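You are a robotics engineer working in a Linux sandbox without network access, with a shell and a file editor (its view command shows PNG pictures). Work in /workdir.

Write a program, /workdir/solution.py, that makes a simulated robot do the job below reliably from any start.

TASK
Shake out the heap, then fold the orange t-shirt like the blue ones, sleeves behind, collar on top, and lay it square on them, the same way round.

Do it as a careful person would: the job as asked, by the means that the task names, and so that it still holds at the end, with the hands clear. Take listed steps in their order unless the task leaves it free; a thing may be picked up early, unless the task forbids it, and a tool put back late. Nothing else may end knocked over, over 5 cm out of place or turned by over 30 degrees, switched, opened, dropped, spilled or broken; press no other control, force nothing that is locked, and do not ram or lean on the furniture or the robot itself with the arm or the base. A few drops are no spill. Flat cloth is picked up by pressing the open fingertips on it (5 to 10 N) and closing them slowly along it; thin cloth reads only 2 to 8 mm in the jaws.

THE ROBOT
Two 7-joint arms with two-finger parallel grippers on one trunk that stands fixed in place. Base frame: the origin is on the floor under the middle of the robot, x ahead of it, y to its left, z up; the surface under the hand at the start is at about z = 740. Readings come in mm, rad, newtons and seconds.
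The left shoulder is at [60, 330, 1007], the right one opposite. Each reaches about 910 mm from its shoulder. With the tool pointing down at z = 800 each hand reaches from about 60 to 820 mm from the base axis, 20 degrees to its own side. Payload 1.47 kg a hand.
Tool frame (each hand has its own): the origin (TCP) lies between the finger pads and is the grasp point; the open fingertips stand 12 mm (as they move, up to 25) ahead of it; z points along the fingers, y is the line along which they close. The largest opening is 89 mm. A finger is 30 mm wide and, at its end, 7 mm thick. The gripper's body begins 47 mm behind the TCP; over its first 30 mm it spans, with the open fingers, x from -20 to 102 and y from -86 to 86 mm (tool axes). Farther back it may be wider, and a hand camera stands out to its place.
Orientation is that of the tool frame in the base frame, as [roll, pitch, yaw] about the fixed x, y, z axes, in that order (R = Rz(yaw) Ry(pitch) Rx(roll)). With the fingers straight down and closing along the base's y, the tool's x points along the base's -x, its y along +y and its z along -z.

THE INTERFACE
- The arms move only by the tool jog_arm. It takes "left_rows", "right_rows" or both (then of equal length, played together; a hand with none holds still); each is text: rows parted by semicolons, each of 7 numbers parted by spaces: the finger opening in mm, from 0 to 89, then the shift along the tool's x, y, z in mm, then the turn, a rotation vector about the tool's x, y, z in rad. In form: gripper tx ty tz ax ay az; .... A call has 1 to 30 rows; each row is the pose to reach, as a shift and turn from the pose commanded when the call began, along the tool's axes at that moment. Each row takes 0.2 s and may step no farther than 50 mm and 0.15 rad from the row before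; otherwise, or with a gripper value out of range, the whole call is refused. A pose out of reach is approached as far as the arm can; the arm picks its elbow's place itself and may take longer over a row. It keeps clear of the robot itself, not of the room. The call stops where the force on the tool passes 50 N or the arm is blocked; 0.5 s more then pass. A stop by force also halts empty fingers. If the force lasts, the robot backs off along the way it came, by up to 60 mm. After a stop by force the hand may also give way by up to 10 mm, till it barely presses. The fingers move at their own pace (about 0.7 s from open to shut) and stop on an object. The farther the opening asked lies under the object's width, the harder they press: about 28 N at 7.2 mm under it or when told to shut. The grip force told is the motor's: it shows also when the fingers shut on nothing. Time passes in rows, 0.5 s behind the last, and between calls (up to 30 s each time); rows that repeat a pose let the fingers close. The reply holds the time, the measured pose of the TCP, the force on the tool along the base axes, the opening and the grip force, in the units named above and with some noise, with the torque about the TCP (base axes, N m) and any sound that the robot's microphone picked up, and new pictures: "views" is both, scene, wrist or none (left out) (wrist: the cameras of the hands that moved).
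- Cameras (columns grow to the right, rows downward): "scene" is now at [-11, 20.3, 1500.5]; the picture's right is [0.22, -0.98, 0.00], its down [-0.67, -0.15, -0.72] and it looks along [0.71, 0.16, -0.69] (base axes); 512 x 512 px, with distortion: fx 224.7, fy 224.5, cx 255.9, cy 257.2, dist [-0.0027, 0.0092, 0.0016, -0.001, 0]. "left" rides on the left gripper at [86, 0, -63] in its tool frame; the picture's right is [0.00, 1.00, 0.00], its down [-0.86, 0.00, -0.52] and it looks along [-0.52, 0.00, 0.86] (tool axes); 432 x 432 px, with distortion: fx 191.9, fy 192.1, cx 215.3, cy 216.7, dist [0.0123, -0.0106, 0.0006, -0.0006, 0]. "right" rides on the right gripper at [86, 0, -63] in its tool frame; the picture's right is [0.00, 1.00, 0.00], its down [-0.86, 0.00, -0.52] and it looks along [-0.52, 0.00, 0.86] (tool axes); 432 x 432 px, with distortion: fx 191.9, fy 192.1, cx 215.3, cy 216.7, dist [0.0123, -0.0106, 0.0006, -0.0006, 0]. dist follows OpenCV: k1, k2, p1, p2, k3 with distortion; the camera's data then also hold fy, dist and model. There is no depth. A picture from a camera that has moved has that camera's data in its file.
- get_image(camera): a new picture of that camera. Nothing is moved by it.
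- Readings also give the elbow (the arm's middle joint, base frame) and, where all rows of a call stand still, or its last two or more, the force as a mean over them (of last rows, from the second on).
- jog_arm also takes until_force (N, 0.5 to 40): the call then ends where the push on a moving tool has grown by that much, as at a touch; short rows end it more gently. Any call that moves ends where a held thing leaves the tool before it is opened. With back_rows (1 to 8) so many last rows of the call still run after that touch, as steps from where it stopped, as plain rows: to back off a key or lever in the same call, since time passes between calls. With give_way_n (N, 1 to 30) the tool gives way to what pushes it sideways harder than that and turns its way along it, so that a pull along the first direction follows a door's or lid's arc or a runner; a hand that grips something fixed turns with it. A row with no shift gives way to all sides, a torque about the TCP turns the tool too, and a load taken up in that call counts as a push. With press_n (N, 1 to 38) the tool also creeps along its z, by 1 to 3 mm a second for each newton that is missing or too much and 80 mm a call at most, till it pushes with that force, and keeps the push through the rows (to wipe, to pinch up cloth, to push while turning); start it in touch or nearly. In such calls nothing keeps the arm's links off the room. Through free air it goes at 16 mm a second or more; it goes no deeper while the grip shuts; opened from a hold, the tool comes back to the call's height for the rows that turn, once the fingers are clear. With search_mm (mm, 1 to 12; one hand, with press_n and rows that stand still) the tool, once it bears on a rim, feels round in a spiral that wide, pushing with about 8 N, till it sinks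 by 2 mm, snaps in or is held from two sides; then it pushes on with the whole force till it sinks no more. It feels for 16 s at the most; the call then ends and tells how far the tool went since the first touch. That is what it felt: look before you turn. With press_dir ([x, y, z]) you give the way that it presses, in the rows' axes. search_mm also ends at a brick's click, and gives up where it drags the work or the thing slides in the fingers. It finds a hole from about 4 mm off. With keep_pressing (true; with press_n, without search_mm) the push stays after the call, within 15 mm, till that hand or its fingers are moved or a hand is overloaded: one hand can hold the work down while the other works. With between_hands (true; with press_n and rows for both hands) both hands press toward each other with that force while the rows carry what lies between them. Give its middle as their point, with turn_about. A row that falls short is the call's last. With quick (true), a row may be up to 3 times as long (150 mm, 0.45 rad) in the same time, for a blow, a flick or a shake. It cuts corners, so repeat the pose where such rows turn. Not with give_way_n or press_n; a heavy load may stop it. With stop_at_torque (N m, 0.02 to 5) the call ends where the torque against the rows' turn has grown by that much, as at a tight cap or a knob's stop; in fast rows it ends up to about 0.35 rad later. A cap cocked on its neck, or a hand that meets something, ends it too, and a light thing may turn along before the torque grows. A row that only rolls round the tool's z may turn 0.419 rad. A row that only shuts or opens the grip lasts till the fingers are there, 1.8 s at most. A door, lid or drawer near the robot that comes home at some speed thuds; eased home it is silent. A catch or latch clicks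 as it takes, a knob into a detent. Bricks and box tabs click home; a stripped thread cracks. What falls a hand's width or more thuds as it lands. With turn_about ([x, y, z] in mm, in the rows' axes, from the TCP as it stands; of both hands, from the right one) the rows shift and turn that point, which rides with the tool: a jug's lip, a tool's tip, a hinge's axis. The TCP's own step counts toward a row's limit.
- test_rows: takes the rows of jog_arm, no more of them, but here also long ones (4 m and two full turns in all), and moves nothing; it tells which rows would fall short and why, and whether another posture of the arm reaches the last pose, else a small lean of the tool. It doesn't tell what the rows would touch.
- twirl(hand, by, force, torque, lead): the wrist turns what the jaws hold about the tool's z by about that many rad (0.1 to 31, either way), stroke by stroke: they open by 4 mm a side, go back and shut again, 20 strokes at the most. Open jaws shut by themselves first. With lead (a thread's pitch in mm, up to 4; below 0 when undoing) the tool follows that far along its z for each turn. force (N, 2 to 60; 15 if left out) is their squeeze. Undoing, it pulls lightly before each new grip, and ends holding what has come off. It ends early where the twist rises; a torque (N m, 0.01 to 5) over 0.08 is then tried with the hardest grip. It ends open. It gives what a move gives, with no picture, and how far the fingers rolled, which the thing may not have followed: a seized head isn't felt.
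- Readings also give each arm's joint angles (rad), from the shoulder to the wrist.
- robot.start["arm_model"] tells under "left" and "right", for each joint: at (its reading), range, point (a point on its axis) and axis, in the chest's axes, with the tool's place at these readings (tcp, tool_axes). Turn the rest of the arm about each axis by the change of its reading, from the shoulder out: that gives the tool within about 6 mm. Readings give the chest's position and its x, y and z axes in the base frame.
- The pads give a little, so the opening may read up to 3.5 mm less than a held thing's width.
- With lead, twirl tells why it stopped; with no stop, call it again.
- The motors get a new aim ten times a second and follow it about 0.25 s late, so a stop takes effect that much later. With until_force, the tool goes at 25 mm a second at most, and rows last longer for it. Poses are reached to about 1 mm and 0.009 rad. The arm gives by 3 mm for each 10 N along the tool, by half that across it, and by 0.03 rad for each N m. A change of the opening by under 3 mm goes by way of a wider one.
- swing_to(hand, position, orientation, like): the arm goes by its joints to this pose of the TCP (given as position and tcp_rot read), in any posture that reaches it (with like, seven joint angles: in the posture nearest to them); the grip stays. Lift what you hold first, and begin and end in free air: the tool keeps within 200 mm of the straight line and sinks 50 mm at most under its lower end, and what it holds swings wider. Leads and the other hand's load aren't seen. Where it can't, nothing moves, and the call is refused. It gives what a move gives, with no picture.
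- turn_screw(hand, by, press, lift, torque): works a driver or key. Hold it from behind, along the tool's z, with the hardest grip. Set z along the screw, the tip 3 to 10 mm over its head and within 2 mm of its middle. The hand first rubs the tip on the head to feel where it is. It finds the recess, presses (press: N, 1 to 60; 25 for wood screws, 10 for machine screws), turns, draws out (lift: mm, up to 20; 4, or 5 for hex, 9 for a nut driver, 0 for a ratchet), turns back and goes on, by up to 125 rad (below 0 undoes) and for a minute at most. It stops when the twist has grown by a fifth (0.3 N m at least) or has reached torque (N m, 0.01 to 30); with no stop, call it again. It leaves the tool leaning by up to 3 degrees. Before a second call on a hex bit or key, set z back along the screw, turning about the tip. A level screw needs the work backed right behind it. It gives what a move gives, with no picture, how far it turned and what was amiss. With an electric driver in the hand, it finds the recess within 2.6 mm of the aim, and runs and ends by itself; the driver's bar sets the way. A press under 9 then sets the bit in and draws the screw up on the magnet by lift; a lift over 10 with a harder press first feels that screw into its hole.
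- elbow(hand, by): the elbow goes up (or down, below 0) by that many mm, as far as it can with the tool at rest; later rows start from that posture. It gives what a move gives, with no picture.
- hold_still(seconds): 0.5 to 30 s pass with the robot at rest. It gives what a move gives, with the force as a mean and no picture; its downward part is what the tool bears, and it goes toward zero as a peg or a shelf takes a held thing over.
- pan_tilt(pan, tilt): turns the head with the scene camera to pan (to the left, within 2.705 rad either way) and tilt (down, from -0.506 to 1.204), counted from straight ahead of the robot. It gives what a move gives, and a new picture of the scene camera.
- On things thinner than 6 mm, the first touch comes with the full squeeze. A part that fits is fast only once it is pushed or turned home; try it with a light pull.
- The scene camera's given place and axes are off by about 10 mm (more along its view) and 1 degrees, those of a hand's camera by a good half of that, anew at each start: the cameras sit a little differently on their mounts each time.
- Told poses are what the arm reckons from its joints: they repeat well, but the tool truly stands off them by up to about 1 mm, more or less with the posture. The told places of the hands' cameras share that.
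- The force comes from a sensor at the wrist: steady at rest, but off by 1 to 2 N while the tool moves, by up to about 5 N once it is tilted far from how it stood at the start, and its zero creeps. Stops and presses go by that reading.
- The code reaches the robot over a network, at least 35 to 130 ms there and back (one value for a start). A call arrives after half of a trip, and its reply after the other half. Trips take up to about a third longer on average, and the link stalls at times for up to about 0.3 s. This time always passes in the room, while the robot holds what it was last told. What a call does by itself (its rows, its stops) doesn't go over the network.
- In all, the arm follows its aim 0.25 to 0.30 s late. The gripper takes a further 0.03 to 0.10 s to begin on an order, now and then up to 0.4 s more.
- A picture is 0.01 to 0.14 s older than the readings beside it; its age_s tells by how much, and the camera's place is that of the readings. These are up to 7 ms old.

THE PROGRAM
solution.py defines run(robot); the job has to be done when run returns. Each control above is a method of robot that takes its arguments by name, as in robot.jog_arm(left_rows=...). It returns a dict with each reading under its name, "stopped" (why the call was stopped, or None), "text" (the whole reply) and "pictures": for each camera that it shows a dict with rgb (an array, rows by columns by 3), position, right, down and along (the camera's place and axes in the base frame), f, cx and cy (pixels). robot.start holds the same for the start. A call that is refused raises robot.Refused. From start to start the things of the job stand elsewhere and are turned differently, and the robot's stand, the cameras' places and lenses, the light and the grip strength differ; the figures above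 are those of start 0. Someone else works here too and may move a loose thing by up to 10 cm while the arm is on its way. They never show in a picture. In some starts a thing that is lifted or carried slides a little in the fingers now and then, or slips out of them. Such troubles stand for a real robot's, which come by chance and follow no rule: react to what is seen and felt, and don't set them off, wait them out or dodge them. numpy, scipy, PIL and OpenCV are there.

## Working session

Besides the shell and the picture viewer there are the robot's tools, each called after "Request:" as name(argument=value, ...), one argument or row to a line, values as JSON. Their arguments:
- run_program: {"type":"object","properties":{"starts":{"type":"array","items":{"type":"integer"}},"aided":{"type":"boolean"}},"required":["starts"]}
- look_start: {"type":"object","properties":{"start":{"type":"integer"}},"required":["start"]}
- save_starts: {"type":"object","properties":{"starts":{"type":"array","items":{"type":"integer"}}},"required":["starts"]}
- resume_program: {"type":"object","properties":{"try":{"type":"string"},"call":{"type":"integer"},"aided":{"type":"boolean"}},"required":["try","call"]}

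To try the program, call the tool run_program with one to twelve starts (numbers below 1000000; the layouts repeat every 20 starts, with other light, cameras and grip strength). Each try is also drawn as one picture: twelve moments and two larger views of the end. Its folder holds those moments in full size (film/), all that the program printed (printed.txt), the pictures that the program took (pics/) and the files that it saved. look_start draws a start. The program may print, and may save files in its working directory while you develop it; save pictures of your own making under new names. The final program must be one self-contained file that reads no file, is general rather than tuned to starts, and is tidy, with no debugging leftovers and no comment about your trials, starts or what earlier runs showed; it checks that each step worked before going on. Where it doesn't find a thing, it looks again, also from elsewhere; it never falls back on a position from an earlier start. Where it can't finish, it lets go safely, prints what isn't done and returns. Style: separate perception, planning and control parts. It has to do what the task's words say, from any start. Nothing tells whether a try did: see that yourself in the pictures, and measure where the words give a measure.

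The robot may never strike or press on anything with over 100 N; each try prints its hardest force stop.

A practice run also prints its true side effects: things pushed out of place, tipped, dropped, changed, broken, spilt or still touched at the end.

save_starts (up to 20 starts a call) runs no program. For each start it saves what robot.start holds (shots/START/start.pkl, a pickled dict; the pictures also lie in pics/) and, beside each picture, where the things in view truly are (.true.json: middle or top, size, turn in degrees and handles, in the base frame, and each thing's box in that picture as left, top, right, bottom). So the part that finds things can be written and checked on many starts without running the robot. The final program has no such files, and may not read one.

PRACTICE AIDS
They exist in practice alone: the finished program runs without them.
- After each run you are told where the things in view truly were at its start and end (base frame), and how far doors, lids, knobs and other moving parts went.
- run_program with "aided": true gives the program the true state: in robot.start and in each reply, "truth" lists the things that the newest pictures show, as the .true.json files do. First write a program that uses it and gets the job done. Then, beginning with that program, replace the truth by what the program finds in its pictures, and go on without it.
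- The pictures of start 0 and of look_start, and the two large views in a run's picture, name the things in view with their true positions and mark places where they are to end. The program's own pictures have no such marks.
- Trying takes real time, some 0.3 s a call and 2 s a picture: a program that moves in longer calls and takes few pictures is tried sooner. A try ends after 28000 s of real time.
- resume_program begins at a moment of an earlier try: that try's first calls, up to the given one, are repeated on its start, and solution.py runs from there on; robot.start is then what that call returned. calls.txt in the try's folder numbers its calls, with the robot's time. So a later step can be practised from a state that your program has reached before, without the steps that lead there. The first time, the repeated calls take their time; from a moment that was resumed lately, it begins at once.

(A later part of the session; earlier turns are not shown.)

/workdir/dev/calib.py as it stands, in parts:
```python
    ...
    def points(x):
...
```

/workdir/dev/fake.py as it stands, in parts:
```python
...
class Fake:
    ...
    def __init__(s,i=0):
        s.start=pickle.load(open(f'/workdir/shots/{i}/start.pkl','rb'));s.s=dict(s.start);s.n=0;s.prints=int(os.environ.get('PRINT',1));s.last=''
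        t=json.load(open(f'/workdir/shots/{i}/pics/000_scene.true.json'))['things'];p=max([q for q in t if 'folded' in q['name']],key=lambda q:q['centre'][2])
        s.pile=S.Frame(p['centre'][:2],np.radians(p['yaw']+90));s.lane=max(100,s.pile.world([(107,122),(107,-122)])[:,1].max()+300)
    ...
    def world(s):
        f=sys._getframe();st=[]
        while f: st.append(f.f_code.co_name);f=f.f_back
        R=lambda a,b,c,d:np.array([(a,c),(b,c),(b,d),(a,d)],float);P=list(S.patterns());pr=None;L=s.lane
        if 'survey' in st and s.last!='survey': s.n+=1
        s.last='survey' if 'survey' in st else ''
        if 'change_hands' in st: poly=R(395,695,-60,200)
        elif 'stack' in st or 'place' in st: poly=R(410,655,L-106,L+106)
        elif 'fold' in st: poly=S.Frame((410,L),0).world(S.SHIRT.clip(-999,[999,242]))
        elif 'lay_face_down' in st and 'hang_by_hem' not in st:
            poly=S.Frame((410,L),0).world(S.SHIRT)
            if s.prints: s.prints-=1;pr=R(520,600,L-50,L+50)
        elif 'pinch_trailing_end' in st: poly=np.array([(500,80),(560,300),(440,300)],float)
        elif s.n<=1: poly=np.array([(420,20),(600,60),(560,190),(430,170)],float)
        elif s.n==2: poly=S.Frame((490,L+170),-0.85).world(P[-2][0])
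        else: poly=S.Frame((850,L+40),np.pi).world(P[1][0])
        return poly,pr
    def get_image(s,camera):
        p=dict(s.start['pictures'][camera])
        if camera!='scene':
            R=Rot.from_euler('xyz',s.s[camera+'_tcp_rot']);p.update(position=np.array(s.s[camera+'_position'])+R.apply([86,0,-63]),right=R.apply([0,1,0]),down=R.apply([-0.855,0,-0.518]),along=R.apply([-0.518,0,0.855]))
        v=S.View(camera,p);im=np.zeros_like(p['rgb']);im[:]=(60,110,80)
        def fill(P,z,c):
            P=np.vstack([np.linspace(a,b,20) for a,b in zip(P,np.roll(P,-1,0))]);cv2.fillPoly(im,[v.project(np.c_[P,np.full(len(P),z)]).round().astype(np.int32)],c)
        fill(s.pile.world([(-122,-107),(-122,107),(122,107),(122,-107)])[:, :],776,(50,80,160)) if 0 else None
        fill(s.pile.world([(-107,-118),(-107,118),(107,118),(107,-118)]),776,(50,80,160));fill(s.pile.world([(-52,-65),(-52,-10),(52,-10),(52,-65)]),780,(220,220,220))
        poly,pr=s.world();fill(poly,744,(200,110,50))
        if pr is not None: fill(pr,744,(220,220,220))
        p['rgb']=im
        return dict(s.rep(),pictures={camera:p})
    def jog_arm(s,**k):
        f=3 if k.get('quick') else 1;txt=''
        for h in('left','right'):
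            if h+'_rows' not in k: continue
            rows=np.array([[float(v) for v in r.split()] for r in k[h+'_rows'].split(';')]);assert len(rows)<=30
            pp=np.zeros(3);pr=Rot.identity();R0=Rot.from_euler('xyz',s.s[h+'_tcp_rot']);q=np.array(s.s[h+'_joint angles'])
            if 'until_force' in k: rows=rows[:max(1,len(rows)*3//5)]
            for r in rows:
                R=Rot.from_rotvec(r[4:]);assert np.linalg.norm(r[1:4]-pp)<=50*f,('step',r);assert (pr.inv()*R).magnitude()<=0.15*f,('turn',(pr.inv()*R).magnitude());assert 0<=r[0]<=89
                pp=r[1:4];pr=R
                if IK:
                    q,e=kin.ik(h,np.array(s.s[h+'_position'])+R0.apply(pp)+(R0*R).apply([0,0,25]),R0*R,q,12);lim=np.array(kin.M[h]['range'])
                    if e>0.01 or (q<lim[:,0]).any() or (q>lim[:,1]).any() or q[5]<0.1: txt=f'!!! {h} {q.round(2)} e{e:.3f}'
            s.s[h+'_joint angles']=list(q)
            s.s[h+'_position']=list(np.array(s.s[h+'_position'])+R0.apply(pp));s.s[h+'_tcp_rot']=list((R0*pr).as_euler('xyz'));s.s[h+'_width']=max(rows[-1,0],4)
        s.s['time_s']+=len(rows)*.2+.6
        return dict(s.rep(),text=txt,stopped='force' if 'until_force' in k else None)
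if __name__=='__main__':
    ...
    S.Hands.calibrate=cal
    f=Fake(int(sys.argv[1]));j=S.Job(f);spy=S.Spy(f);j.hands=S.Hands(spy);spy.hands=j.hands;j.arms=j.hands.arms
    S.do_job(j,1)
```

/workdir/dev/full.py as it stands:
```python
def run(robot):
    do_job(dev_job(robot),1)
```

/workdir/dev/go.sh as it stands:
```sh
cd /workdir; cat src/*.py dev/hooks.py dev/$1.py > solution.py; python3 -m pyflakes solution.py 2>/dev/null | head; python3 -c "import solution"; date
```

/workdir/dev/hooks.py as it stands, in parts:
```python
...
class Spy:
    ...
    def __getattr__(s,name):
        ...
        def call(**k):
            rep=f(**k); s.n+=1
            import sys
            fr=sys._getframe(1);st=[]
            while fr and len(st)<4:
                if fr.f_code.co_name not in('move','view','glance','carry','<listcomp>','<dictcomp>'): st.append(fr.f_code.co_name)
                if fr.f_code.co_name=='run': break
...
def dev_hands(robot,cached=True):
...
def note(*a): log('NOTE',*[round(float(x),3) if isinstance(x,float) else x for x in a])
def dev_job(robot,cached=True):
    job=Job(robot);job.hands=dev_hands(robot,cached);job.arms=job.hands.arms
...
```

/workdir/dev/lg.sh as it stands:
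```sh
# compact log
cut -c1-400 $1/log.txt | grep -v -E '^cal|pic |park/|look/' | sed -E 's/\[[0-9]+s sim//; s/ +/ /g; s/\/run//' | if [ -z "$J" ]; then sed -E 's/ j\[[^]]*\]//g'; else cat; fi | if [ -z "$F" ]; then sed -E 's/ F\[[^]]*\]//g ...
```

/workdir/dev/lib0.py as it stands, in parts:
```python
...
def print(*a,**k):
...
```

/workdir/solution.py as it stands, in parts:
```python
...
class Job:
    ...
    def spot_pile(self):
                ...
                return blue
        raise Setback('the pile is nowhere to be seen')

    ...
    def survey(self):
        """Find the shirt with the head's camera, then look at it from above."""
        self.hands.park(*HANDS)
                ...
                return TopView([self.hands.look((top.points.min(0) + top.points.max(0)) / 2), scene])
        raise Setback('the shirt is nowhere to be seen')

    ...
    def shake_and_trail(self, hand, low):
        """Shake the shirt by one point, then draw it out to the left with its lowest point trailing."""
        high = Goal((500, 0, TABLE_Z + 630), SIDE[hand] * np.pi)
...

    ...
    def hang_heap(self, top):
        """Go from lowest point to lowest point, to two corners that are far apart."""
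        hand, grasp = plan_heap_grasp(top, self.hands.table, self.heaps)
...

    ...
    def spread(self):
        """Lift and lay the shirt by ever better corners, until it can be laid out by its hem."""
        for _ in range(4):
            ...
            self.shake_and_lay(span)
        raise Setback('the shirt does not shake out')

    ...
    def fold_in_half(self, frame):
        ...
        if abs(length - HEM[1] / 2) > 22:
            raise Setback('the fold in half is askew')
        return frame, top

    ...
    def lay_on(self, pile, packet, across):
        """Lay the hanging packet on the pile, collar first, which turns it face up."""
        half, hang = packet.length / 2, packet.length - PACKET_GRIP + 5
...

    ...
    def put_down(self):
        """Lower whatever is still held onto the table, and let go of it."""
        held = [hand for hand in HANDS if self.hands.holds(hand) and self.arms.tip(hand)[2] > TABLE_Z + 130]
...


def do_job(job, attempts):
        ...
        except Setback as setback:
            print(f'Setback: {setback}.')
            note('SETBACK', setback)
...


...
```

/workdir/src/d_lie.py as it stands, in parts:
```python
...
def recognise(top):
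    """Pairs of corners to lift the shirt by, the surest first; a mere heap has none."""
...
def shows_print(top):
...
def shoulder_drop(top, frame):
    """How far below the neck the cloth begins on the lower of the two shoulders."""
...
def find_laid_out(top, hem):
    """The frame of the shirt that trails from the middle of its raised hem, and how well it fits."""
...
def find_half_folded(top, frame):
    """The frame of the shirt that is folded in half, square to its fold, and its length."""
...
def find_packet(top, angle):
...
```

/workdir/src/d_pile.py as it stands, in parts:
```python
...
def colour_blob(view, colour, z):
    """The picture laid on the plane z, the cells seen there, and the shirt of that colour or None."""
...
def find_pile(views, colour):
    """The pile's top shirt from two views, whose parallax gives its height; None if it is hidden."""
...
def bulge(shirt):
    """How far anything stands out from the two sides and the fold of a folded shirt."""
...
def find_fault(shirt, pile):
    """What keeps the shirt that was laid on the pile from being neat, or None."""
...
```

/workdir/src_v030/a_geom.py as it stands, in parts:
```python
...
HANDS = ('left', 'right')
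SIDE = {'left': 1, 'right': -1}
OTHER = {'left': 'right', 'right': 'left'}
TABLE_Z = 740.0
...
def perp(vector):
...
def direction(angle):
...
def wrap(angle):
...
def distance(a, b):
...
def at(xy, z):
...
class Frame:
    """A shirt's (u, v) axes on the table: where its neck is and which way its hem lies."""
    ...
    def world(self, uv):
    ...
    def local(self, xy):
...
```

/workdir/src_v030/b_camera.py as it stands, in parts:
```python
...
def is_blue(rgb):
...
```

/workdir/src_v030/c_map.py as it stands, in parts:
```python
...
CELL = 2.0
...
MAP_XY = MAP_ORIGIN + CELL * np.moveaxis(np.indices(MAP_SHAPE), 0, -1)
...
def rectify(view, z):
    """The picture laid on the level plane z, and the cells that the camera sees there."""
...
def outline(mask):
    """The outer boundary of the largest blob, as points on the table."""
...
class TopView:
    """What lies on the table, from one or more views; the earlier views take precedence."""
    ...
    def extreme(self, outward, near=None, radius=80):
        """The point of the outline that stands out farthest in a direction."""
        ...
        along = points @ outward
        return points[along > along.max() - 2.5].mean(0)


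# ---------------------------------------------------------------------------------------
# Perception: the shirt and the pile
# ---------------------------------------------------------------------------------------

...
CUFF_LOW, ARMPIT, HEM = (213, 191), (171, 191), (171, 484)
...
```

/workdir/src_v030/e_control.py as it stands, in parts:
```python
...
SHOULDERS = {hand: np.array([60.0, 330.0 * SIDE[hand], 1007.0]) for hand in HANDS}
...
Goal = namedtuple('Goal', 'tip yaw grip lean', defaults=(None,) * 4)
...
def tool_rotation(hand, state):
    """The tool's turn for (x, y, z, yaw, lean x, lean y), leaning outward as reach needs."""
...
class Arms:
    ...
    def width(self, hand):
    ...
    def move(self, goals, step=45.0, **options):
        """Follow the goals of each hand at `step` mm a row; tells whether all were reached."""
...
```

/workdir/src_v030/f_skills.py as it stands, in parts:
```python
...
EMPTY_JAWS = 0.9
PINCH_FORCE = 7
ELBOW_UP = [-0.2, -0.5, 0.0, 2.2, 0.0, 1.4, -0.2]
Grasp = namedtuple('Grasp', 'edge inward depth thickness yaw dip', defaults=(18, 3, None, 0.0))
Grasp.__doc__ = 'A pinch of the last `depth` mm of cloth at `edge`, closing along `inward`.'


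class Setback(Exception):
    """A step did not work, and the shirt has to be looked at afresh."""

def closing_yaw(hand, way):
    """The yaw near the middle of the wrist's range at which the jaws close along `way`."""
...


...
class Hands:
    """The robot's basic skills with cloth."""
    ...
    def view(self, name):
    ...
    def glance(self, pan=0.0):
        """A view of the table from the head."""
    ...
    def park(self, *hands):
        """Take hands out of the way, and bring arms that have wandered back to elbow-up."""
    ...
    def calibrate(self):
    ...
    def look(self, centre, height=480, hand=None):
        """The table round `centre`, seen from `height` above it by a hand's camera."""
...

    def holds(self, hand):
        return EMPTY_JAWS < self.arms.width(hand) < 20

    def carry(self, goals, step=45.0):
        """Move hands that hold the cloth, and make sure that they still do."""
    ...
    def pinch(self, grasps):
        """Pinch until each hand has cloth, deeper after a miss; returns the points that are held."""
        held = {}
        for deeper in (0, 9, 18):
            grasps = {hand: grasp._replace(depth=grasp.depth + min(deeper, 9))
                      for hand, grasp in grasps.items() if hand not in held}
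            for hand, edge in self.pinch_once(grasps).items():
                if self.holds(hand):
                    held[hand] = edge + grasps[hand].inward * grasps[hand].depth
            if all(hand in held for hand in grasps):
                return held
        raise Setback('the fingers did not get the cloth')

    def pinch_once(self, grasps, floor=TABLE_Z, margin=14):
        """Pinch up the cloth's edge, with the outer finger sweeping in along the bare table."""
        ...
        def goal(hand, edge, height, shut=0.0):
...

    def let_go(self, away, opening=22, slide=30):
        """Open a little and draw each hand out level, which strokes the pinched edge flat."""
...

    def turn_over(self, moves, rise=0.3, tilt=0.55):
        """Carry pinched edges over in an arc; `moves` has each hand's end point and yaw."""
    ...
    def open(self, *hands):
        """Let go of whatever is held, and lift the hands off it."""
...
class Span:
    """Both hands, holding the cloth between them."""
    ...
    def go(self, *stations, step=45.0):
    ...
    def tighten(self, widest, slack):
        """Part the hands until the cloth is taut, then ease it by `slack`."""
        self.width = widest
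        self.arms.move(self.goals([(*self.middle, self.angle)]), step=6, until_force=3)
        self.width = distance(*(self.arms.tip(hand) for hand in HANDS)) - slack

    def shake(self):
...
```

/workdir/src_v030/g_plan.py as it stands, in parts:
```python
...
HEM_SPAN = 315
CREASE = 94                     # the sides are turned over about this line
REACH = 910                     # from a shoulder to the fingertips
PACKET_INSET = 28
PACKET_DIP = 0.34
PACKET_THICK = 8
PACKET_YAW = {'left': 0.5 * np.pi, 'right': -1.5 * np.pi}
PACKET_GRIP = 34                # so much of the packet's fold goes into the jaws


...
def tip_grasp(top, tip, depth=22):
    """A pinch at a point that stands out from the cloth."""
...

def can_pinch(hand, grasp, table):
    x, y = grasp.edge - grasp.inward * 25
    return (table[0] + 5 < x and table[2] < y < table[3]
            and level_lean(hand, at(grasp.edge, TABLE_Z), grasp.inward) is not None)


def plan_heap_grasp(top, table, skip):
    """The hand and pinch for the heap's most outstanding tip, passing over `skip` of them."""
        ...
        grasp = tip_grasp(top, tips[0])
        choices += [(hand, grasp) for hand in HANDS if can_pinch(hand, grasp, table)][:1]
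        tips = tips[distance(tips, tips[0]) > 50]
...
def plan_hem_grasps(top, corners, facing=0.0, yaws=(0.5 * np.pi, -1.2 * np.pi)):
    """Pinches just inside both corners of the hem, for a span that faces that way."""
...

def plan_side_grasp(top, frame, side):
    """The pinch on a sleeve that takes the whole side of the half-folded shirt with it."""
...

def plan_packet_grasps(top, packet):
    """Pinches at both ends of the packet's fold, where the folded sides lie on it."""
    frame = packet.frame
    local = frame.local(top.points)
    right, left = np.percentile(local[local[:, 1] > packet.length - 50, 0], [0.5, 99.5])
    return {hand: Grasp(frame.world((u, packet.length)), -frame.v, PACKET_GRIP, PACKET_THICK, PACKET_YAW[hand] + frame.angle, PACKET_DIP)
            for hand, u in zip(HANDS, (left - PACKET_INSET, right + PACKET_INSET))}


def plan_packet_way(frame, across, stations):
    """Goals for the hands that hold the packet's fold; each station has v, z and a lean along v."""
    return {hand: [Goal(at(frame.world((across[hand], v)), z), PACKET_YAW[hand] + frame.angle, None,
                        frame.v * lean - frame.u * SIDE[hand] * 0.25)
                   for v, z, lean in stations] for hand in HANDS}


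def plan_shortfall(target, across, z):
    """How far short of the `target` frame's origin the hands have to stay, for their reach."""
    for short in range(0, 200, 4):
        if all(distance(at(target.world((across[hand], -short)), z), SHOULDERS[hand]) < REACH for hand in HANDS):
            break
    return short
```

```bash
cd /workdir && python3 - <<'EOF'
import re
p='src/f_skills.py';s=open(p).read()
s=s.replace('''Grasp = namedtuple('Grasp', 'edge inward depth thickness yaw dip', defaults=(18, 3, None, 0.0))
Grasp.__doc__ = 'A pinch of the last `depth` mm of cloth at `edge`, closing along `inward`.'
''','''Grasp = namedtuple('Grasp', 'edge inward depth thickness yaw dip least', defaults=(18, 3, None, 0.0, EMPTY_JAWS))
Grasp.__doc__ = """A pinch of the last `depth` mm of cloth at `edge`, closing along `inward`.

The outer finger dips by the angle `dip`, and the shut jaws have to read more than `least`.
"""
''')
s=s.replace('''def closing_yaw(hand, way):''','''def shirt_in(view, z=TABLE_Z + 4):
    top = TopView([view], z)
    if top.area < 2000:
        raise Setback('the shirt is not in view')
    return top


def closing_yaw(hand, way):''')
s=s.replace('''    def holds(self, hand):
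        return EMPTY_JAWS < self.arms.width(hand) < 20
''','''    def holds(self, hand, least=EMPTY_JAWS):
        return self.arms.grip[hand] == 0 and least < self.arms.width(hand) < 30
''')
s=s.replace('''        for deeper in (0, 9, 18):
            grasps = {hand: grasp._replace(depth=grasp.depth + min(deeper, 9))
                      for hand, grasp in grasps.items() if hand not in held}
            for hand, edge in self.pinch_once(grasps).items():
                if self.holds(hand):
                    held[hand] = edge + grasps[hand].inward * grasps[hand].depth
            if all(hand in held for hand in grasps):
                return held
        raise''','''        for _ in range(3):
            for hand, edge in self.pinch_once(grasps).items():
                if self.holds(hand, grasps[hand].least):
                    held[hand] = edge + grasps[hand].inward * grasps[hand].depth
            grasps = {hand: grasp._replace(depth=grasp.depth + 8) for hand, grasp in grasps.items() if hand not in held}
            if not grasps:
                return held
            self.let_go({hand: -grasp.inward for hand, grasp in grasps.items()})
        raise''')
s=s.replace('''    def let_go(self, away''','''    def pinch_from_above(self, hand, xy):
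        """Pinch up cloth that lies at an unknown height."""
        yaw = closing_yaw(hand, perp(xy - SHOULDERS[hand][:2]))
        self.arms.move({hand: [Goal(at(xy, TABLE_Z + 125), yaw, 50)]}, step=100)
        self.arms.move({hand: [Goal(at(xy, TABLE_Z))]}, step=6, until_force=4)
        lean = self.arms.state[hand][4:]
        self.arms.move({hand: [Goal(None, None, grip, lean) for grip in (50, 50, 40, 30, 20, 10, 0)]},
                       press_n=PINCH_FORCE)
        if not self.holds(hand):
            raise Setback('the fingers did not get the cloth')

    def push(self, hand, way):
        """Come down beside a thing at the first goal, push it along the others and lift off."""
        def raised(goal, height):
            return goal._replace(tip=goal.tip + [0, 0, height])

        if not (self.arms.move({hand: [raised(way[0], 150), raised(way[0], 60)]}, step=100)
                and self.arms.move({hand: way[:1]}, step=6, until_force=6)):
            raise Setback('the hand could not get beside the pile')
        self.arms.move({hand: way[1:]}, step=12)
        self.arms.move({hand: [raised(way[-1], 150)]})

    def let_go(self, away''')
open(p,'w').write(s)

p='src/g_plan.py';s=open(p).read()
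s=s.replace('''REACH = 910                     # from a shoulder to the fingertips
PACKET_INSET = 28
PACKET_DIP = 0.34
PACKET_THICK = 8
PACKET_YAW = {'left': 0.5 * np.pi, 'right': -1.5 * np.pi}
PACKET_GRIP = 34                # so much of the packet's fold goes into the jaws
''','''PACKET_INSET = 28               # the folded shirt is held this far in from the ends of its fold
PACKET_GRIP = 34                # so much of that fold goes into the jaws
PACKET_YAW = {'left': 0.5 * np.pi, 'right': -1.5 * np.pi}
OVERSHOOT = 55                  # the hanging shirt is carried this far past the pile's collar
REACH = 900                     # from a shoulder to the fingertips
PUSH_AT = 50                    # pushed on its side this far from its middle towards the collar,
PIVOT = 155                     # the pile turns about a point this far from it the other way
''')
s=s.replace('''def can_pinch(hand, grasp, table):
    x, y = grasp.edge - grasp.inward * 25
    return (table[0] + 5 < x and table[2] < y < table[3]
            and''','''def can_pinch(hand, grasp, table, pile_points):
    x, y = grasp.edge - grasp.inward * 25
    return (table[0] + 5 < x and table[2] < y < table[3] and distance(pile_points, (x, y)).min() > 35
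            and''')
s=s.replace('def plan_heap_grasp(top, table, skip):','def plan_heap_grasp(top, can_pinch, skip):').replace('if can_pinch(hand, grasp, table)][:1]','if can_pinch(hand, grasp)][:1]')
s=s[:s.index('def plan_packet_grasps')]+'''def plan_packet_grasps(top, packet):
    """Pinches through all layers at both ends of the packet's fold."""
    frame = packet.frame
    u, v = frame.local(top.points).T
    right, left = np.percentile(u[v > packet.length - 50], [0.5, 99.5])
    return {hand: Grasp(frame.world((end - SIDE[hand] * PACKET_INSET, packet.length)), -frame.v, PACKET_GRIP,
                        thickness=8, yaw=PACKET_YAW[hand] + frame.angle, dip=0.34, least=3.5)
            for hand, end in zip(HANDS, (left, right))}


def plan_packet_way(frame, apart, stations):
    """Goals for the hands that hold the packet's fold; each station has v, z and a lean along v."""
    return {hand: [Goal(at(frame.world((SIDE[hand] * apart / 2, v)), z), PACKET_YAW[hand] + frame.angle, None,
                        frame.v * lean - frame.u * SIDE[hand] * 0.25)
                   for v, z, lean in stations] for hand in HANDS}


def turned(frame, angle):
    """Where the pile's frame gets to when it is pushed round by an angle."""
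    return Frame(frame.world((0, -PIVOT)) + direction(frame.angle + angle) * PIVOT, frame.angle + angle)


def plan_pile_turn(pile):
    """The frame to which the pile has to turn for the left hand to reach over its collar, or None."""
    def need(frame):
        over = frame.world((pile.width / 2 - PACKET_INSET, pile.length / 2 + OVERSHOOT))
        return distance(at(over, pile.top + pile.length - 15), SHOULDERS['left'])

    if need(pile.frame) < REACH:
        return None
    frames = [turned(pile.frame, angle) for angle in np.arange(0.1, 1.0, 0.02)]
    return next((frame for frame in frames if need(frame) < REACH - 15), frames[-1])


def plan_push(pile, target):
    """The way of the right hand's open fingers that pushes the pile round into the `target` frame."""
    angle = wrap(target.angle - pile.frame.angle)
    side = -np.sign(angle)
    drift = target.origin - turned(pile.frame, angle).origin
    way = []
    for share, gap in [(0, 30)] + [(share, 0) for share in np.linspace(0, 1, 5)] + [(1, 20)]:
        frame = turned(pile.frame, share * angle)
        xy = frame.world((side * (pile.width / 2 + 15 + gap), PUSH_AT)) + share * drift
        yaw, lean = frame.angle - np.pi / 2, -frame.u * (0.35 if side > 0 else 0)
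        tilt = tool_rotation('right', np.r_[xy, TABLE_Z, yaw, lean]).as_matrix()[2, :2]
        way.append(Goal(at(xy, TABLE_Z - 1 + abs(tilt) @ [15, 40]), yaw, 65, lean))
    return way


'''
open(p,'w').write(s)

p='src/d_pile.py';s=open(p).read()
open(p,'w').write(s.rstrip('\n')+'''


def has_moved(pile, view):
    """Whether blue cloth shows outside the place where the pile was."""
    rgb, seen = rectify(view, pile.top - 5)
    blue = abs(pile.frame.local(MAP_XY[ndimage.binary_opening(is_blue(rgb) & seen)]))
    beyond = (blue - [pile.width / 2, pile.length / 2]).max(1)
    return np.count_nonzero((beyond > 15) & (beyond < 110)) * CELL ** 2 > 800


''')
EOF
cat > src/h_task.py <<'EOF'
# ---------------------------------------------------------------------------------------
# The job
# ---------------------------------------------------------------------------------------

PATIENCE = 1500                 # seconds after which no new attempt is begun
ATTEMPTS = 12


class Job:
    def __init__(self, robot):
        self.hands = Hands(robot)
        self.arms = self.hands.arms
        self.lane = 100.0           # the shirt is worked on along this y, clear of the pile
        self.heaps = 0
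        self.pile_points = None
        self.pile = None            # the pile as last measured
        self.home = None            # the pile's frame before it was turned
        self.on_pile = False

    # -- looking ------------------------------------------------------------------------

    def spot(self, colour):
        """The points of the pile's top shirt, as the head's camera sees them."""
        self.hands.park(*HANDS)
        for pan in (0.0, -0.5, 0.5):
            blob = colour_blob(self.hands.glance(pan), colour, TABLE_Z + 40)[2]
            if blob is not None:
                return MAP_XY[blob]
        raise Setback('the pile is nowhere to be seen')

    def measure_pile(self, colour):
        for height in (440, 520):
            middle = self.spot(colour).mean(0)
            pile = find_pile([self.hands.look(middle + [0, aside], height, 'right') for aside in (-90, 90)], colour)
            if pile:
                return pile
        raise Setback('no folded shirt shows on the pile')

    def survey(self, z=TABLE_Z + 4):
        """Find the shirt with the head's camera, then look at it from above."""
        self.hands.park(*HANDS)
        for pan in (0.0, -0.5, 0.5):
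            scene = self.hands.glance(pan)
            top = TopView([scene], z)
            if top.area > 8000:
                top = TopView([self.hands.look((top.points.min(0) + top.points.max(0)) / 2), scene], z)
                if top.area > 8000:
                    return top
        raise Setback('the shirt is nowhere to be seen')

    def can_pinch(self, hand, grasp):
        return can_pinch(hand, grasp, self.hands.table, self.pile_points)

    # -- shaking out --------------------------------------------------------------------

    def shake_and_trail(self, hand, low):
        """Shake the shirt by one point, then draw it out to the left with its lowest point trailing."""
        high = Goal((500, 0, TABLE_Z + 630), SIDE[hand] * np.pi)
        tip = self.arms.state[hand][:3]
        self.hands.carry({hand: [Goal(tip + [0, 0, 130]), high]}, step=80)
        dip = Goal(np.add(high.tip, [0, 0, -95]))
        self.hands.carry({hand: [dip, high, dip, high, dip] + [high] * 4}, step=100)
        self.hands.carry({hand: [Goal((500, 610 - low, TABLE_Z + low))]})

    def pinch_trailing_end(self, hand):
        rightward = np.array([0, -1.0])
        rough = shirt_in(self.hands.glance()).extreme(rightward)
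        self.arms.move({hand: [Goal(at(rough - [40, 20], TABLE_Z + 190), SIDE[hand] * np.pi, 60, (0.25, 0))]},
                       step=120)
        top = shirt_in(self.hands.view(hand))
        grasp = tip_grasp(top, top.extreme(rightward, rough, 120))
        if not self.can_pinch(hand, grasp):
            raise Setback('the end of the shirt is out of reach')
        self.hands.pinch({hand: grasp})

    def hang_heap(self, top):
        """Go from lowest point to lowest point, to two corners that are far apart."""
        hand, grasp = plan_heap_grasp(top, self.can_pinch, self.heaps)
        self.heaps += 1
        self.hands.pinch({hand: grasp})
        self.shake_and_trail(hand, 200 if hand == 'left' else 330)
        self.hands.open(*HANDS)
        self.hands.park(*HANDS)
        self.pinch_trailing_end('left')
        self.shake_and_trail('left', 250)
        self.pinch_trailing_end('right')
        span = Span(self.hands)
        span.width = 380
        span.go((470, self.lane + 40, 1150, 0), step=60)

    def hang_by_cuffs(self, grasps):
        self.hands.pinch(grasps)
        span = Span(self.hands)
        span.width = min(span.width - 30, 410)
        span.go((*span.middle[:2], TABLE_Z + 120, span.angle), (470, self.lane + 40, 1190, 0), step=60)

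    def hang_by_hem(self, grasps):
        """Lift the shirt by two corners; tells whether they are as far apart as those of a hem."""
        self.hands.pinch(grasps)
        span = Span(self.hands)
        span.width = min(span.width, 300) - 10
        span.go((*span.middle[:2], TABLE_Z + 200, span.angle), (500, self.lane, 1260, 0), step=60)
        return 305 < span.tighten(430, 45) < 395

    def shake_and_lay(self):
        span = Span(self.hands)
        span.tighten(580, 15)
        span.shake()
        y, end = self.lane + 40, np.interp(span.width, [500, 550], [750, 700])
        span.go((295, y, 1160, 0), (295, y, 1160, 0), (end - 90, y, 795, 0), (end, y, 780, 0))
        self.hands.open(*HANDS)

    def change_hands(self, span):
        """Put the hem down pointing to the right, and take each corner with the other hand."""
        quarter = np.pi / 2
        span.go((545, 160, 1230, quarter), (545, 160, TABLE_Z + 235, quarter), (545, -40, TABLE_Z + 22, quarter))
        corners = [self.arms.state[hand][:2].copy() for hand in HANDS]
        self.hands.let_go({hand: np.array([0, -1.0]) for hand in HANDS})
        self.hands.open(*HANDS)
        top = shirt_in(self.hands.look((545, 0), 400))
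        corners = [top.extreme(np.array([way, -1.0]), corner) for way, corner in zip((-1, 1), corners)]
        self.hands.park(*HANDS)
        return self.hang_by_hem(plan_hem_grasps(top, corners, -quarter, (np.pi, -np.pi)))

    def lay_face_down(self):
        """Lay the shirt out by its hem, which stays in the hands; returns its frame, or None."""
        hem, face_up, misfits = np.array([840, self.lane]), None, 0
        for _ in range(5):
            span = Span(self.hands)
            span.width = min(span.width, HEM_SPAN)
            span.shake()
            if face_up is None:
                face_up = shows_print(TopView([self.hands.glance()], TABLE_Z + 150))
            if face_up:
                face_up = False
                if self.change_hands(span):
                    continue
                return None
            span.go(*[(350, self.lane, 1260, 0)] * 2)
            span.go((390, self.lane, 1200, 0), (770, self.lane, 830, 0), (*hem, 800, 0), step=110)
            top = shirt_in(self.hands.glance())
            (frame, fit), face_up = find_laid_out(top, hem), shows_print(top)
            if fit > 0.88 and shoulder_drop(top, frame) < 50 and not face_up:
                return frame
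            span.go((600, self.lane, 1050, 0), (500, self.lane, 1260, 0), step=60)
            misfits += fit < 0.85
            if misfits == 2:
                break
        return None

    def spread(self):
        """Lift and lay the shirt by ever better corners, until it can be laid out by its hem."""
        kind = None
        for _ in range(6):
            top = self.survey()
            lies = [lie for lie in recognise(top) if lie.kind != kind]
            kind, grasps = plan_lift(top, lies, self.can_pinch)
            self.hands.park(*HANDS)
            if kind is None:
                self.hang_heap(top)
            elif kind == 'cuffs':
                self.hang_by_cuffs(grasps)
            elif self.hang_by_hem(grasps) and (frame := self.lay_face_down()):
                return frame
            self.shake_and_lay()
        raise Setback('the shirt does not shake out')

    # -- folding ------------------------------------------------------------------------

    def look_at_folds(self, frame, hand=None, z=TABLE_Z + 4):
        return shirt_in(self.hands.look(frame.world((0, 120)), 380, hand), z)

    def fold_in_half(self, frame):
        half = Span(self.hands).width / 2
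        self.hands.turn_over({hand: (at(frame.world((SIDE[hand] * half, 20)), TABLE_Z + 18),
                                     self.arms.state[hand][3] + frame.angle) for hand in HANDS}, tilt=0.24)
        self.hands.let_go({hand: -frame.v for hand in HANDS}, opening=18)
        self.hands.open(*HANDS)
        top = self.look_at_folds(frame)
        frame, length = find_half_folded(top, frame)
        if abs(length - HEM[1] / 2) > 22:
            raise Setback('the fold in half is askew')
        return frame, top

    def fold_side(self, hand, frame, top):
        side = SIDE[hand]
        grasp = plan_side_grasp(top, frame, side)
        self.hands.park(OTHER[hand])
        held = frame.local(self.hands.pinch({hand: grasp})[hand])
        end = at(frame.world((2 * side * CREASE - held[0], held[1])), TABLE_Z + 28)
        self.hands.turn_over({hand: (end, self.arms.state[hand][3])}, rise=0.35, tilt=0.5)
        self.hands.let_go({hand: grasp.inward}, opening=18)
        self.hands.open(hand)

    def fold(self, frame):
        frame, top = self.fold_in_half(frame)
        self.fold_side('left', frame, top)
        self.fold_side('right', frame, self.look_at_folds(frame, 'right'))
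        return frame

    # -- stacking -----------------------------------------------------------------------

    def turn_pile(self, target):
        self.hands.park('left')
        self.hands.push('right', plan_push(self.pile, target))
        self.pile = self.pile._replace(frame=target)

    def bring_pile_within_reach(self):
        for _ in range(3):
            self.pile = self.measure_pile(is_blue)
            target = plan_pile_turn(self.pile)
            if target is None:
                return
            self.home = self.home or self.pile.frame
            self.turn_pile(target)
        raise Setback('the pile is out of reach')

    def turn_pile_back(self):
        for _ in range(3):
            if self.home is None or abs(wrap(self.home.angle - self.pile.frame.angle)) < 0.1:
                return
            self.turn_pile(self.home)
            self.pile = self.pile._replace(frame=self.measure_pile(is_orange if self.on_pile else is_blue).frame)
        raise Setback('the pile does not turn')

    def pick_up(self, top, packet):
        """Hang the packet by both ends of its fold; returns how far apart the hands hold it."""
        grasps = plan_packet_grasps(top, packet)
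        left, right = (grasps[hand].edge for hand in HANDS)
        fold, apart = Frame((left + right) / 2, packet.frame.angle), distance(left, right)
        self.hands.park(*HANDS)
        self.hands.pinch({'right': grasps['right']})
        self.hands.carry({'right': [Goal(self.arms.state['right'][:3] + [0, 0, 6], lean=fold.u * 0.45)]})
        self.arms.move({'left': [Goal(at(left + fold.u * 70, 900), grasps['left'].yaw, 50)]}, step=120)
        self.hands.pinch({'left': grasps['left']})
        held = packet.length - PACKET_GRIP
        self.hands.carry(plan_packet_way(fold, apart, [
            (-PACKET_GRIP - back, TABLE_Z + up, 0) for back, up in ((10, 40), (90, 150), (170, held), (190, held + 75))]),
            step=35)
        return apart

    def lay_on_pile(self, packet, apart):
        """Lay the hanging packet on the pile, collar first, which turns it face up."""
        def way(*stations):
            return plan_packet_way(self.pile.frame, apart, [(v, self.pile.top + up, lean) for v, up, lean in stations])

        half, hang = packet.length / 2, packet.length - 4
        self.on_pile = True
        self.hands.carry(way((half + 15, hang + 30, 0), (half + OVERSHOOT, hang + 25, 0),
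                             (half + OVERSHOOT, hang - 30, 0)), step=30)
        self.hands.carry(way((half - 30, hang - 45, 0), (half - 0.5 * hang, 0.58 * hang, 0),
                             (56 - half, 45, 0.2), (30 - half, 24, 0.28)), step=25)
        self.hands.let_go({hand: -self.pile.frame.v for hand in HANDS}, opening=30, slide=40)
        self.hands.open(*HANDS)

    def stack(self, frame):
        self.bring_pile_within_reach()
        top = self.look_at_folds(frame, z=TABLE_Z + 12)
        packet = find_packet(top, frame.angle)
        if max(abs(packet.width - self.pile.width), abs(packet.length - self.pile.length)) > 24 or packet.fill < 0.88:
            raise Setback('the folds are askew')
        self.lay_on_pile(packet, self.pick_up(top, packet))
        fault = find_fault(self.measure_pile(is_orange), self.pile)
        if fault:
            raise Setback(f'the shirt {fault}')
        if has_moved(self.pile, self.hands.look(self.pile.frame.origin, 440, 'right')):
            raise Setback('the pile has moved from under the shirt')

    # -- beginning and ending an attempt ------------------------------------------------

    def put_down(self):
        """Lower whatever is still held onto the table, and let go of it."""
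        held = [hand for hand in HANDS if self.hands.holds(hand) and self.arms.tip(hand)[2] > TABLE_Z + 130]
        free = [hand for hand in HANDS if hand not in held]
        self.hands.open(*free)
        if held:
            self.hands.park(*free)
            shift = (550, self.lane) - np.mean([self.arms.state[hand][:2] for hand in held], 0)
            self.arms.move({hand: [Goal(at(self.arms.state[hand][:2] + shift, z))
                                   for z in (self.arms.state[hand][2], TABLE_Z + 100)] for hand in held})
            self.hands.open(*held)

    def fetch_from_pile(self):
        middle = self.survey(self.pile.top).deepest()
        hand = 'left' if middle[1] > 0 else 'right'
        self.hands.park(OTHER[hand])
        self.hands.pinch_from_above(hand, middle)
        self.hands.carry({hand: [Goal(at(middle, TABLE_Z + 550))]})
        self.put_down()
        self.on_pile = False

    def attempt(self):
        if self.hands.table is None:
            self.hands.calibrate()
        if self.on_pile:
            self.fetch_from_pile()
        self.pile_points = self.spot(is_blue)
        self.lane = max(100.0, self.pile_points[:, 1].max() + 300)
        self.stack(self.fold(self.spread()))

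    def succeeds(self, step):
        try:
            step()
        except (Setback, self.hands.robot.Refused, ValueError) as setback:
            print(f'Setback: {setback}.')
            self.put_down()
            return False
        return True


def run(robot):
    job = Job(robot)
    if not any(job.succeeds(job.attempt) for _ in range(ATTEMPTS) if job.arms.readings['time_s'] < PATIENCE):
        print('Not done: the orange t-shirt does not lie neatly folded on the pile.')
    if not job.succeeds(job.turn_pile_back):
        print('Not done: the pile may not be turned back to how it stood.')
    job.hands.park(*HANDS)
EOF
python3 - <<'EOF'
p='/workdir/src/c_map.py';s=open(p).read()
s=s.replace('''        return points[along > along.max() - 2.5].mean(0)
''','''        return points[along > along.max() - 2.5].mean(0)

    def deepest(self):
        """The point of the cloth that is farthest from its outline."""
        return self.points[ndimage.distance_transform_edt(self.cloth)[self.cloth].argmax()]
''')
open(p,'w').write(s)
p='/workdir/src/f_skills.py';s=open(p).read()
s=s.replace('''        """Part the hands until the cloth is taut, then ease it by `slack`."""''','''        """Part the hands until the cloth is taut, then ease it by `slack`; returns the taut width."""''')
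s=s.replace('''        self.width = distance(*(self.arms.tip(hand) for hand in HANDS)) - slack
''','''        taut = distance(*(self.arms.tip(hand) for hand in HANDS))
        self.width = taut - slack
        self.go((*self.middle, self.angle))
        return taut
''')
open(p,'w').write(s)
p='/workdir/src/g_plan.py';s=open(p).read()
s=s.replace('''def plan_side_grasp(''','''def plan_lift(top, lies, can_pinch):
    """The kind of the first pair of corners that both hands can pinch, and those pinches."""
    for kind, corners in lies:
        grasps = {'hem': plan_hem_grasps, 'cuffs': plan_cuff_grasps}[kind](top, corners)
        if all(can_pinch(hand, grasp) for hand, grasp in grasps.items()):
            return kind, grasps
    return None, None


def plan_side_grasp(''')
open(p,'w').write(s)
EOF
python3 --version; cd dev; python3 piles.py
```

```text
Python 3.13.15
0 [ 642. -403.] -2 lower [0.2 6. ] -1 d 1012 993 u only 204 v only 152 max y -292.0 near x 520.0 u after v to 410 44
1 [ 623. -328.] 20 lower [4.2 9. ] -2 d 880 866 u only 0 v only 0 max y -186.0 near x 508.0 u after v to 410 0
2 [ 542. -481.] 17 lower [7.5 9.6] -2 d 932 922 u only 40 v only 84 max y -343.0 near x 425.0 u after v to 410 32
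3 [ 610. -345.] 28 lower [2.1 6.8] -1 d 853 843 u only 0 v only 0 max y -193.0 near x 502.0 u after v to 410 0
4 [ 649. -477.] -19 lower [1. 6.] -2 d 1116 1093 u only None v only 252 max y -336.0 near x 534.0 u after v to 410 264
5 [ 654. -297.] 31 lower [1.7 6.9] -1 d 850 840 u only 0 v only 0 max y -142.0 near x 549.0 u after v to 410 0
6 [ 484. -407.] 6 lower [ 4.9 10.6] -2 d 876 861 u only 0 v only 0 max y -288.0 near x 363.0 u after v to 410 0
7 [ 485. -415.] 12 lower [8.1 9.9] -2 d 862 850 u only 0 v only 0 max y -285.0 near x 366.0 u after v to 410 0
8 [ 496. -298.] -14 lower [-3.2  8. ] -1 d 868 846 u only 0 v only 0 max y -165.0 near x 378.0 u after v to 410 0
9 [ 629. -395.] -14 lower [-3.4  7. ] -2 d 1031 1009 u only None v only 156 max y -262.0 near x 511.0 u after v to 410 88
10 [ 606. -380.] -10 lower [-5.9  7.1] -1 d 993 972 u only 208 v only 116 max y -253.0 near x 486.0 u after v to 410 56
11 [ 499. -374.] -24 lower [4.3 4.7] -1 d 950 928 u only 152 v only 56 max y -227.0 near x 388.0 u after v to 410 152
12 [ 468. -341.] 6 lower [ 5.9 10.7] -1 d 817 802 u only 0 v only 0 max y -222.0 near x 347.0 u after v to 410 0
13 [ 654. -325.] -3 lower [-0.7  6. ] -2 d 975 955 u only 152 v only 96 max y -212.0 near x 532.0 u after v to 410 0
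14 [ 619. -405.] 6 lower [5.  9.6] -1 d 971 954 u only 104 v only 112 max y -286.0 near x 498.0 u after v to 410 20
15 [ 605. -436.] -6 lower [-4.3  6.5] -1 d 1019 1000 u only 224 v only 160 max y -317.0 near x 484.0 u after v to 410 100
16 [ 565. -374.] -12 lower [-4.6  7.1] -1 d 965 944 u only 140 v only 80 max y -244.0 near x 446.0 u after v to 410 68
17 [ 575. -312.] -15 lower [-3.3  7.1] -1 d 938 916 u only 100 v only 44 max y -177.0 near x 457.0 u after v to 410 0
18 [ 510. -322.] -20 lower [1.5 6.9] -1 d 910 888 u only 28 v only 12 max y -180.0 near x 395.0 u after v to 410 28
19 [ 500. -377.] -23 lower [3.3 5.1] -2 d 951 928 u only 144 v only 60 max y -231.0 near x 388.0 u after v to 410 144
```

```bash
cd /workdir && python3 - <<'EOF'
p='dev/hooks.py';s=open(p).read()
s=s[:s.index('def dev_job')]
s=s.replace("'<listcomp>','<dictcomp>')","'<listcomp>','<dictcomp>','<genexpr>','g_','succeeds','attempt','<lambda>')")
s+='''CACHED=True
_init=Job.__init__
def _dev_init(self,robot):
    _init(self,robot);self.hands=dev_hands(robot,CACHED);self.arms=self.hands.arms
Job.__init__=_dev_init
def print(*a):
    builtins.print(*a);note('PRINT',*a)
def logged(name,fmt,owner=None):
    f=getattr(owner,name) if owner else globals()[name]
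    def g_(*a,**k):
        r=f(*a,**k)
        try: note(name,*(fmt(r,*a) if r is not None else [None]))
        except Exception as e: note(name,'ERR',e)
        return r
    if owner: setattr(owner,name,g_)
    else: globals()[name]=g_
fr_=lambda f:(f.origin,float(f.angle))
logged('recognise',lambda r,top:(top.area,[(l.kind,np.round(l.corners).tolist()) for l in r]))
logged('plan_lift',lambda r,*a:r[:1])
logged('find_laid_out',lambda r,top,hem:(*fr_(r[0]),'fit',r[1],'drop',shoulder_drop(top,r[0]),'print',shows_print(top)))
logged('find_half_folded',lambda r,*a:(*fr_(r[0]),r[1]))
logged('find_packet',lambda r,*a:(*fr_(r.frame),*r[1:]))
logged('find_pile',lambda r,*a:(*fr_(r.frame),np.array(r[1:4]),r.print,'bulge',bulge(r),'fill',cv2.contourArea(r.outline.astype(np.float32))/r.width/r.length))
def _edges(r,shirt,pile):
    b=pile.frame.local(shirt.frame.world(shirt.outline));w=np.array([pile.width,pile.length])/2
    return r,'edges',b.min(0)+w,b.max(0)-w,wrap(shirt.frame.angle-pile.frame.angle)
_ff=find_fault
def find_fault(shirt,pile):
    r=_ff(shirt,pile);note('find_fault',*_edges(r,shirt,pile));return r
logged('has_moved',lambda r,*a:[r])
logged('plan_pile_turn',lambda r,p:(*fr_(r),r.angle-p.frame.angle))
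logged('tighten',lambda r,*a:[r],Span)
'''
open(p,'w').write(s)
open('dev/full.py','w').write('PATIENCE=400\n')
p='dev/fake.py';s=open(p).read()
s=s.replace("        elif 'stack' in st or 'place' in st: poly=R(410,655,L-106,L+106)","        elif 'stack' in st and 'look_at_folds' not in st and 'pick_up' not in st and not s.laid: poly=R(410,655,L-106,L+106)\n        elif 'stack' in st: poly=R(410,655,L-106,L+106)")
s=s.replace("s.last=''\n        t=","s.last='';s.laid=False\n        t=")
s=s.replace("""        fill(s.pile.world([(-122,-107),(-122,107),(122,107),(122,-107)])[:, :],776,(50,80,160)) if 0 else None\n""","")
s=s.replace("poly,pr=s.world();fill(poly,744,(200,110,50))","""poly,pr=s.world()
        if s.laid:
            fill(s.pile.world([(-107,-118),(-107,118),(107,118),(107,-118)]),812,(200,110,50));fill(s.pile.world([(-52,-65),(-52,-10),(52,-10),(52,-65)]),816,(220,220,220))
        else: fill(poly,744,(200,110,50))""")
s=s.replace("if 'until_force' in k: rows=","if 'until_force' in k and len(k)>3: rows=").replace("stopped='force' if 'until_force' in k else None","stopped='force' if 'until_force' in k and len(k)>3 else None").replace("len(k)>3","'left_rows' in k and 'right_rows' in k")
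s=s[:s.index("    f=Fake(int")]+'''    f=Fake(int(sys.argv[1]));S.CACHED=False;S.ATTEMPTS=int(os.environ.get('ATT',1))
    S.dev_hands=lambda r,c:(lambda spy:(setattr(spy,'hands',S.Hands(spy)),spy.hands)[1])(S.Spy(r))
    tp=S.Job.turn_pile
    def turn_pile(self,t): tp(self,t);f.pile=t
    S.Job.turn_pile=turn_pile
    lp=S.Job.lay_on_pile
    def lay_on_pile(self,*a): lp(self,*a);f.laid=True
    S.Job.lay_on_pile=lay_on_pile
    if os.environ.get('STACK'):
        S.Job.spread=lambda s:None;S.Job.fold=lambda s,x:S.Frame((410,f.lane),0)
    S.run(f)
'''
open(p,'w').write(s)
EOF
sh dev/go.sh full; IK=1 python3 dev/fake.py 4; J=1 sh dev/lg.sh /tmp/f | cut -c1-200
```

```text
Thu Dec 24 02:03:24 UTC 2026Traceback (most recent call last):
  File "/workdir/dev/fake.py", line 76, in <module>
    f=Fake(int(sys.argv[1]));S.CACHED=False;S.ATTEMPTS=int(os.environ.get('ATT',1))
  File "/workdir/dev/fake.py", line 12, in __init__
    t=json.load(open(f'/workdir/shots/{i}/pics/000_scene.true.json'))['things'];p=max([q for q in t if 'folded' in q['name']],key=lambda q:q['centre'][2])
                                                                                  ~~~^^^^^^^^^^^^^^^^^^^^^^^^^^^^^^^^^^^^^^^^^^^^^^^^^^^^^^^^^^^^^^^^^^^^^
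ValueError: max() iterable argument is empty
cut: /tmp/f/log.txt: No such file or directory
```

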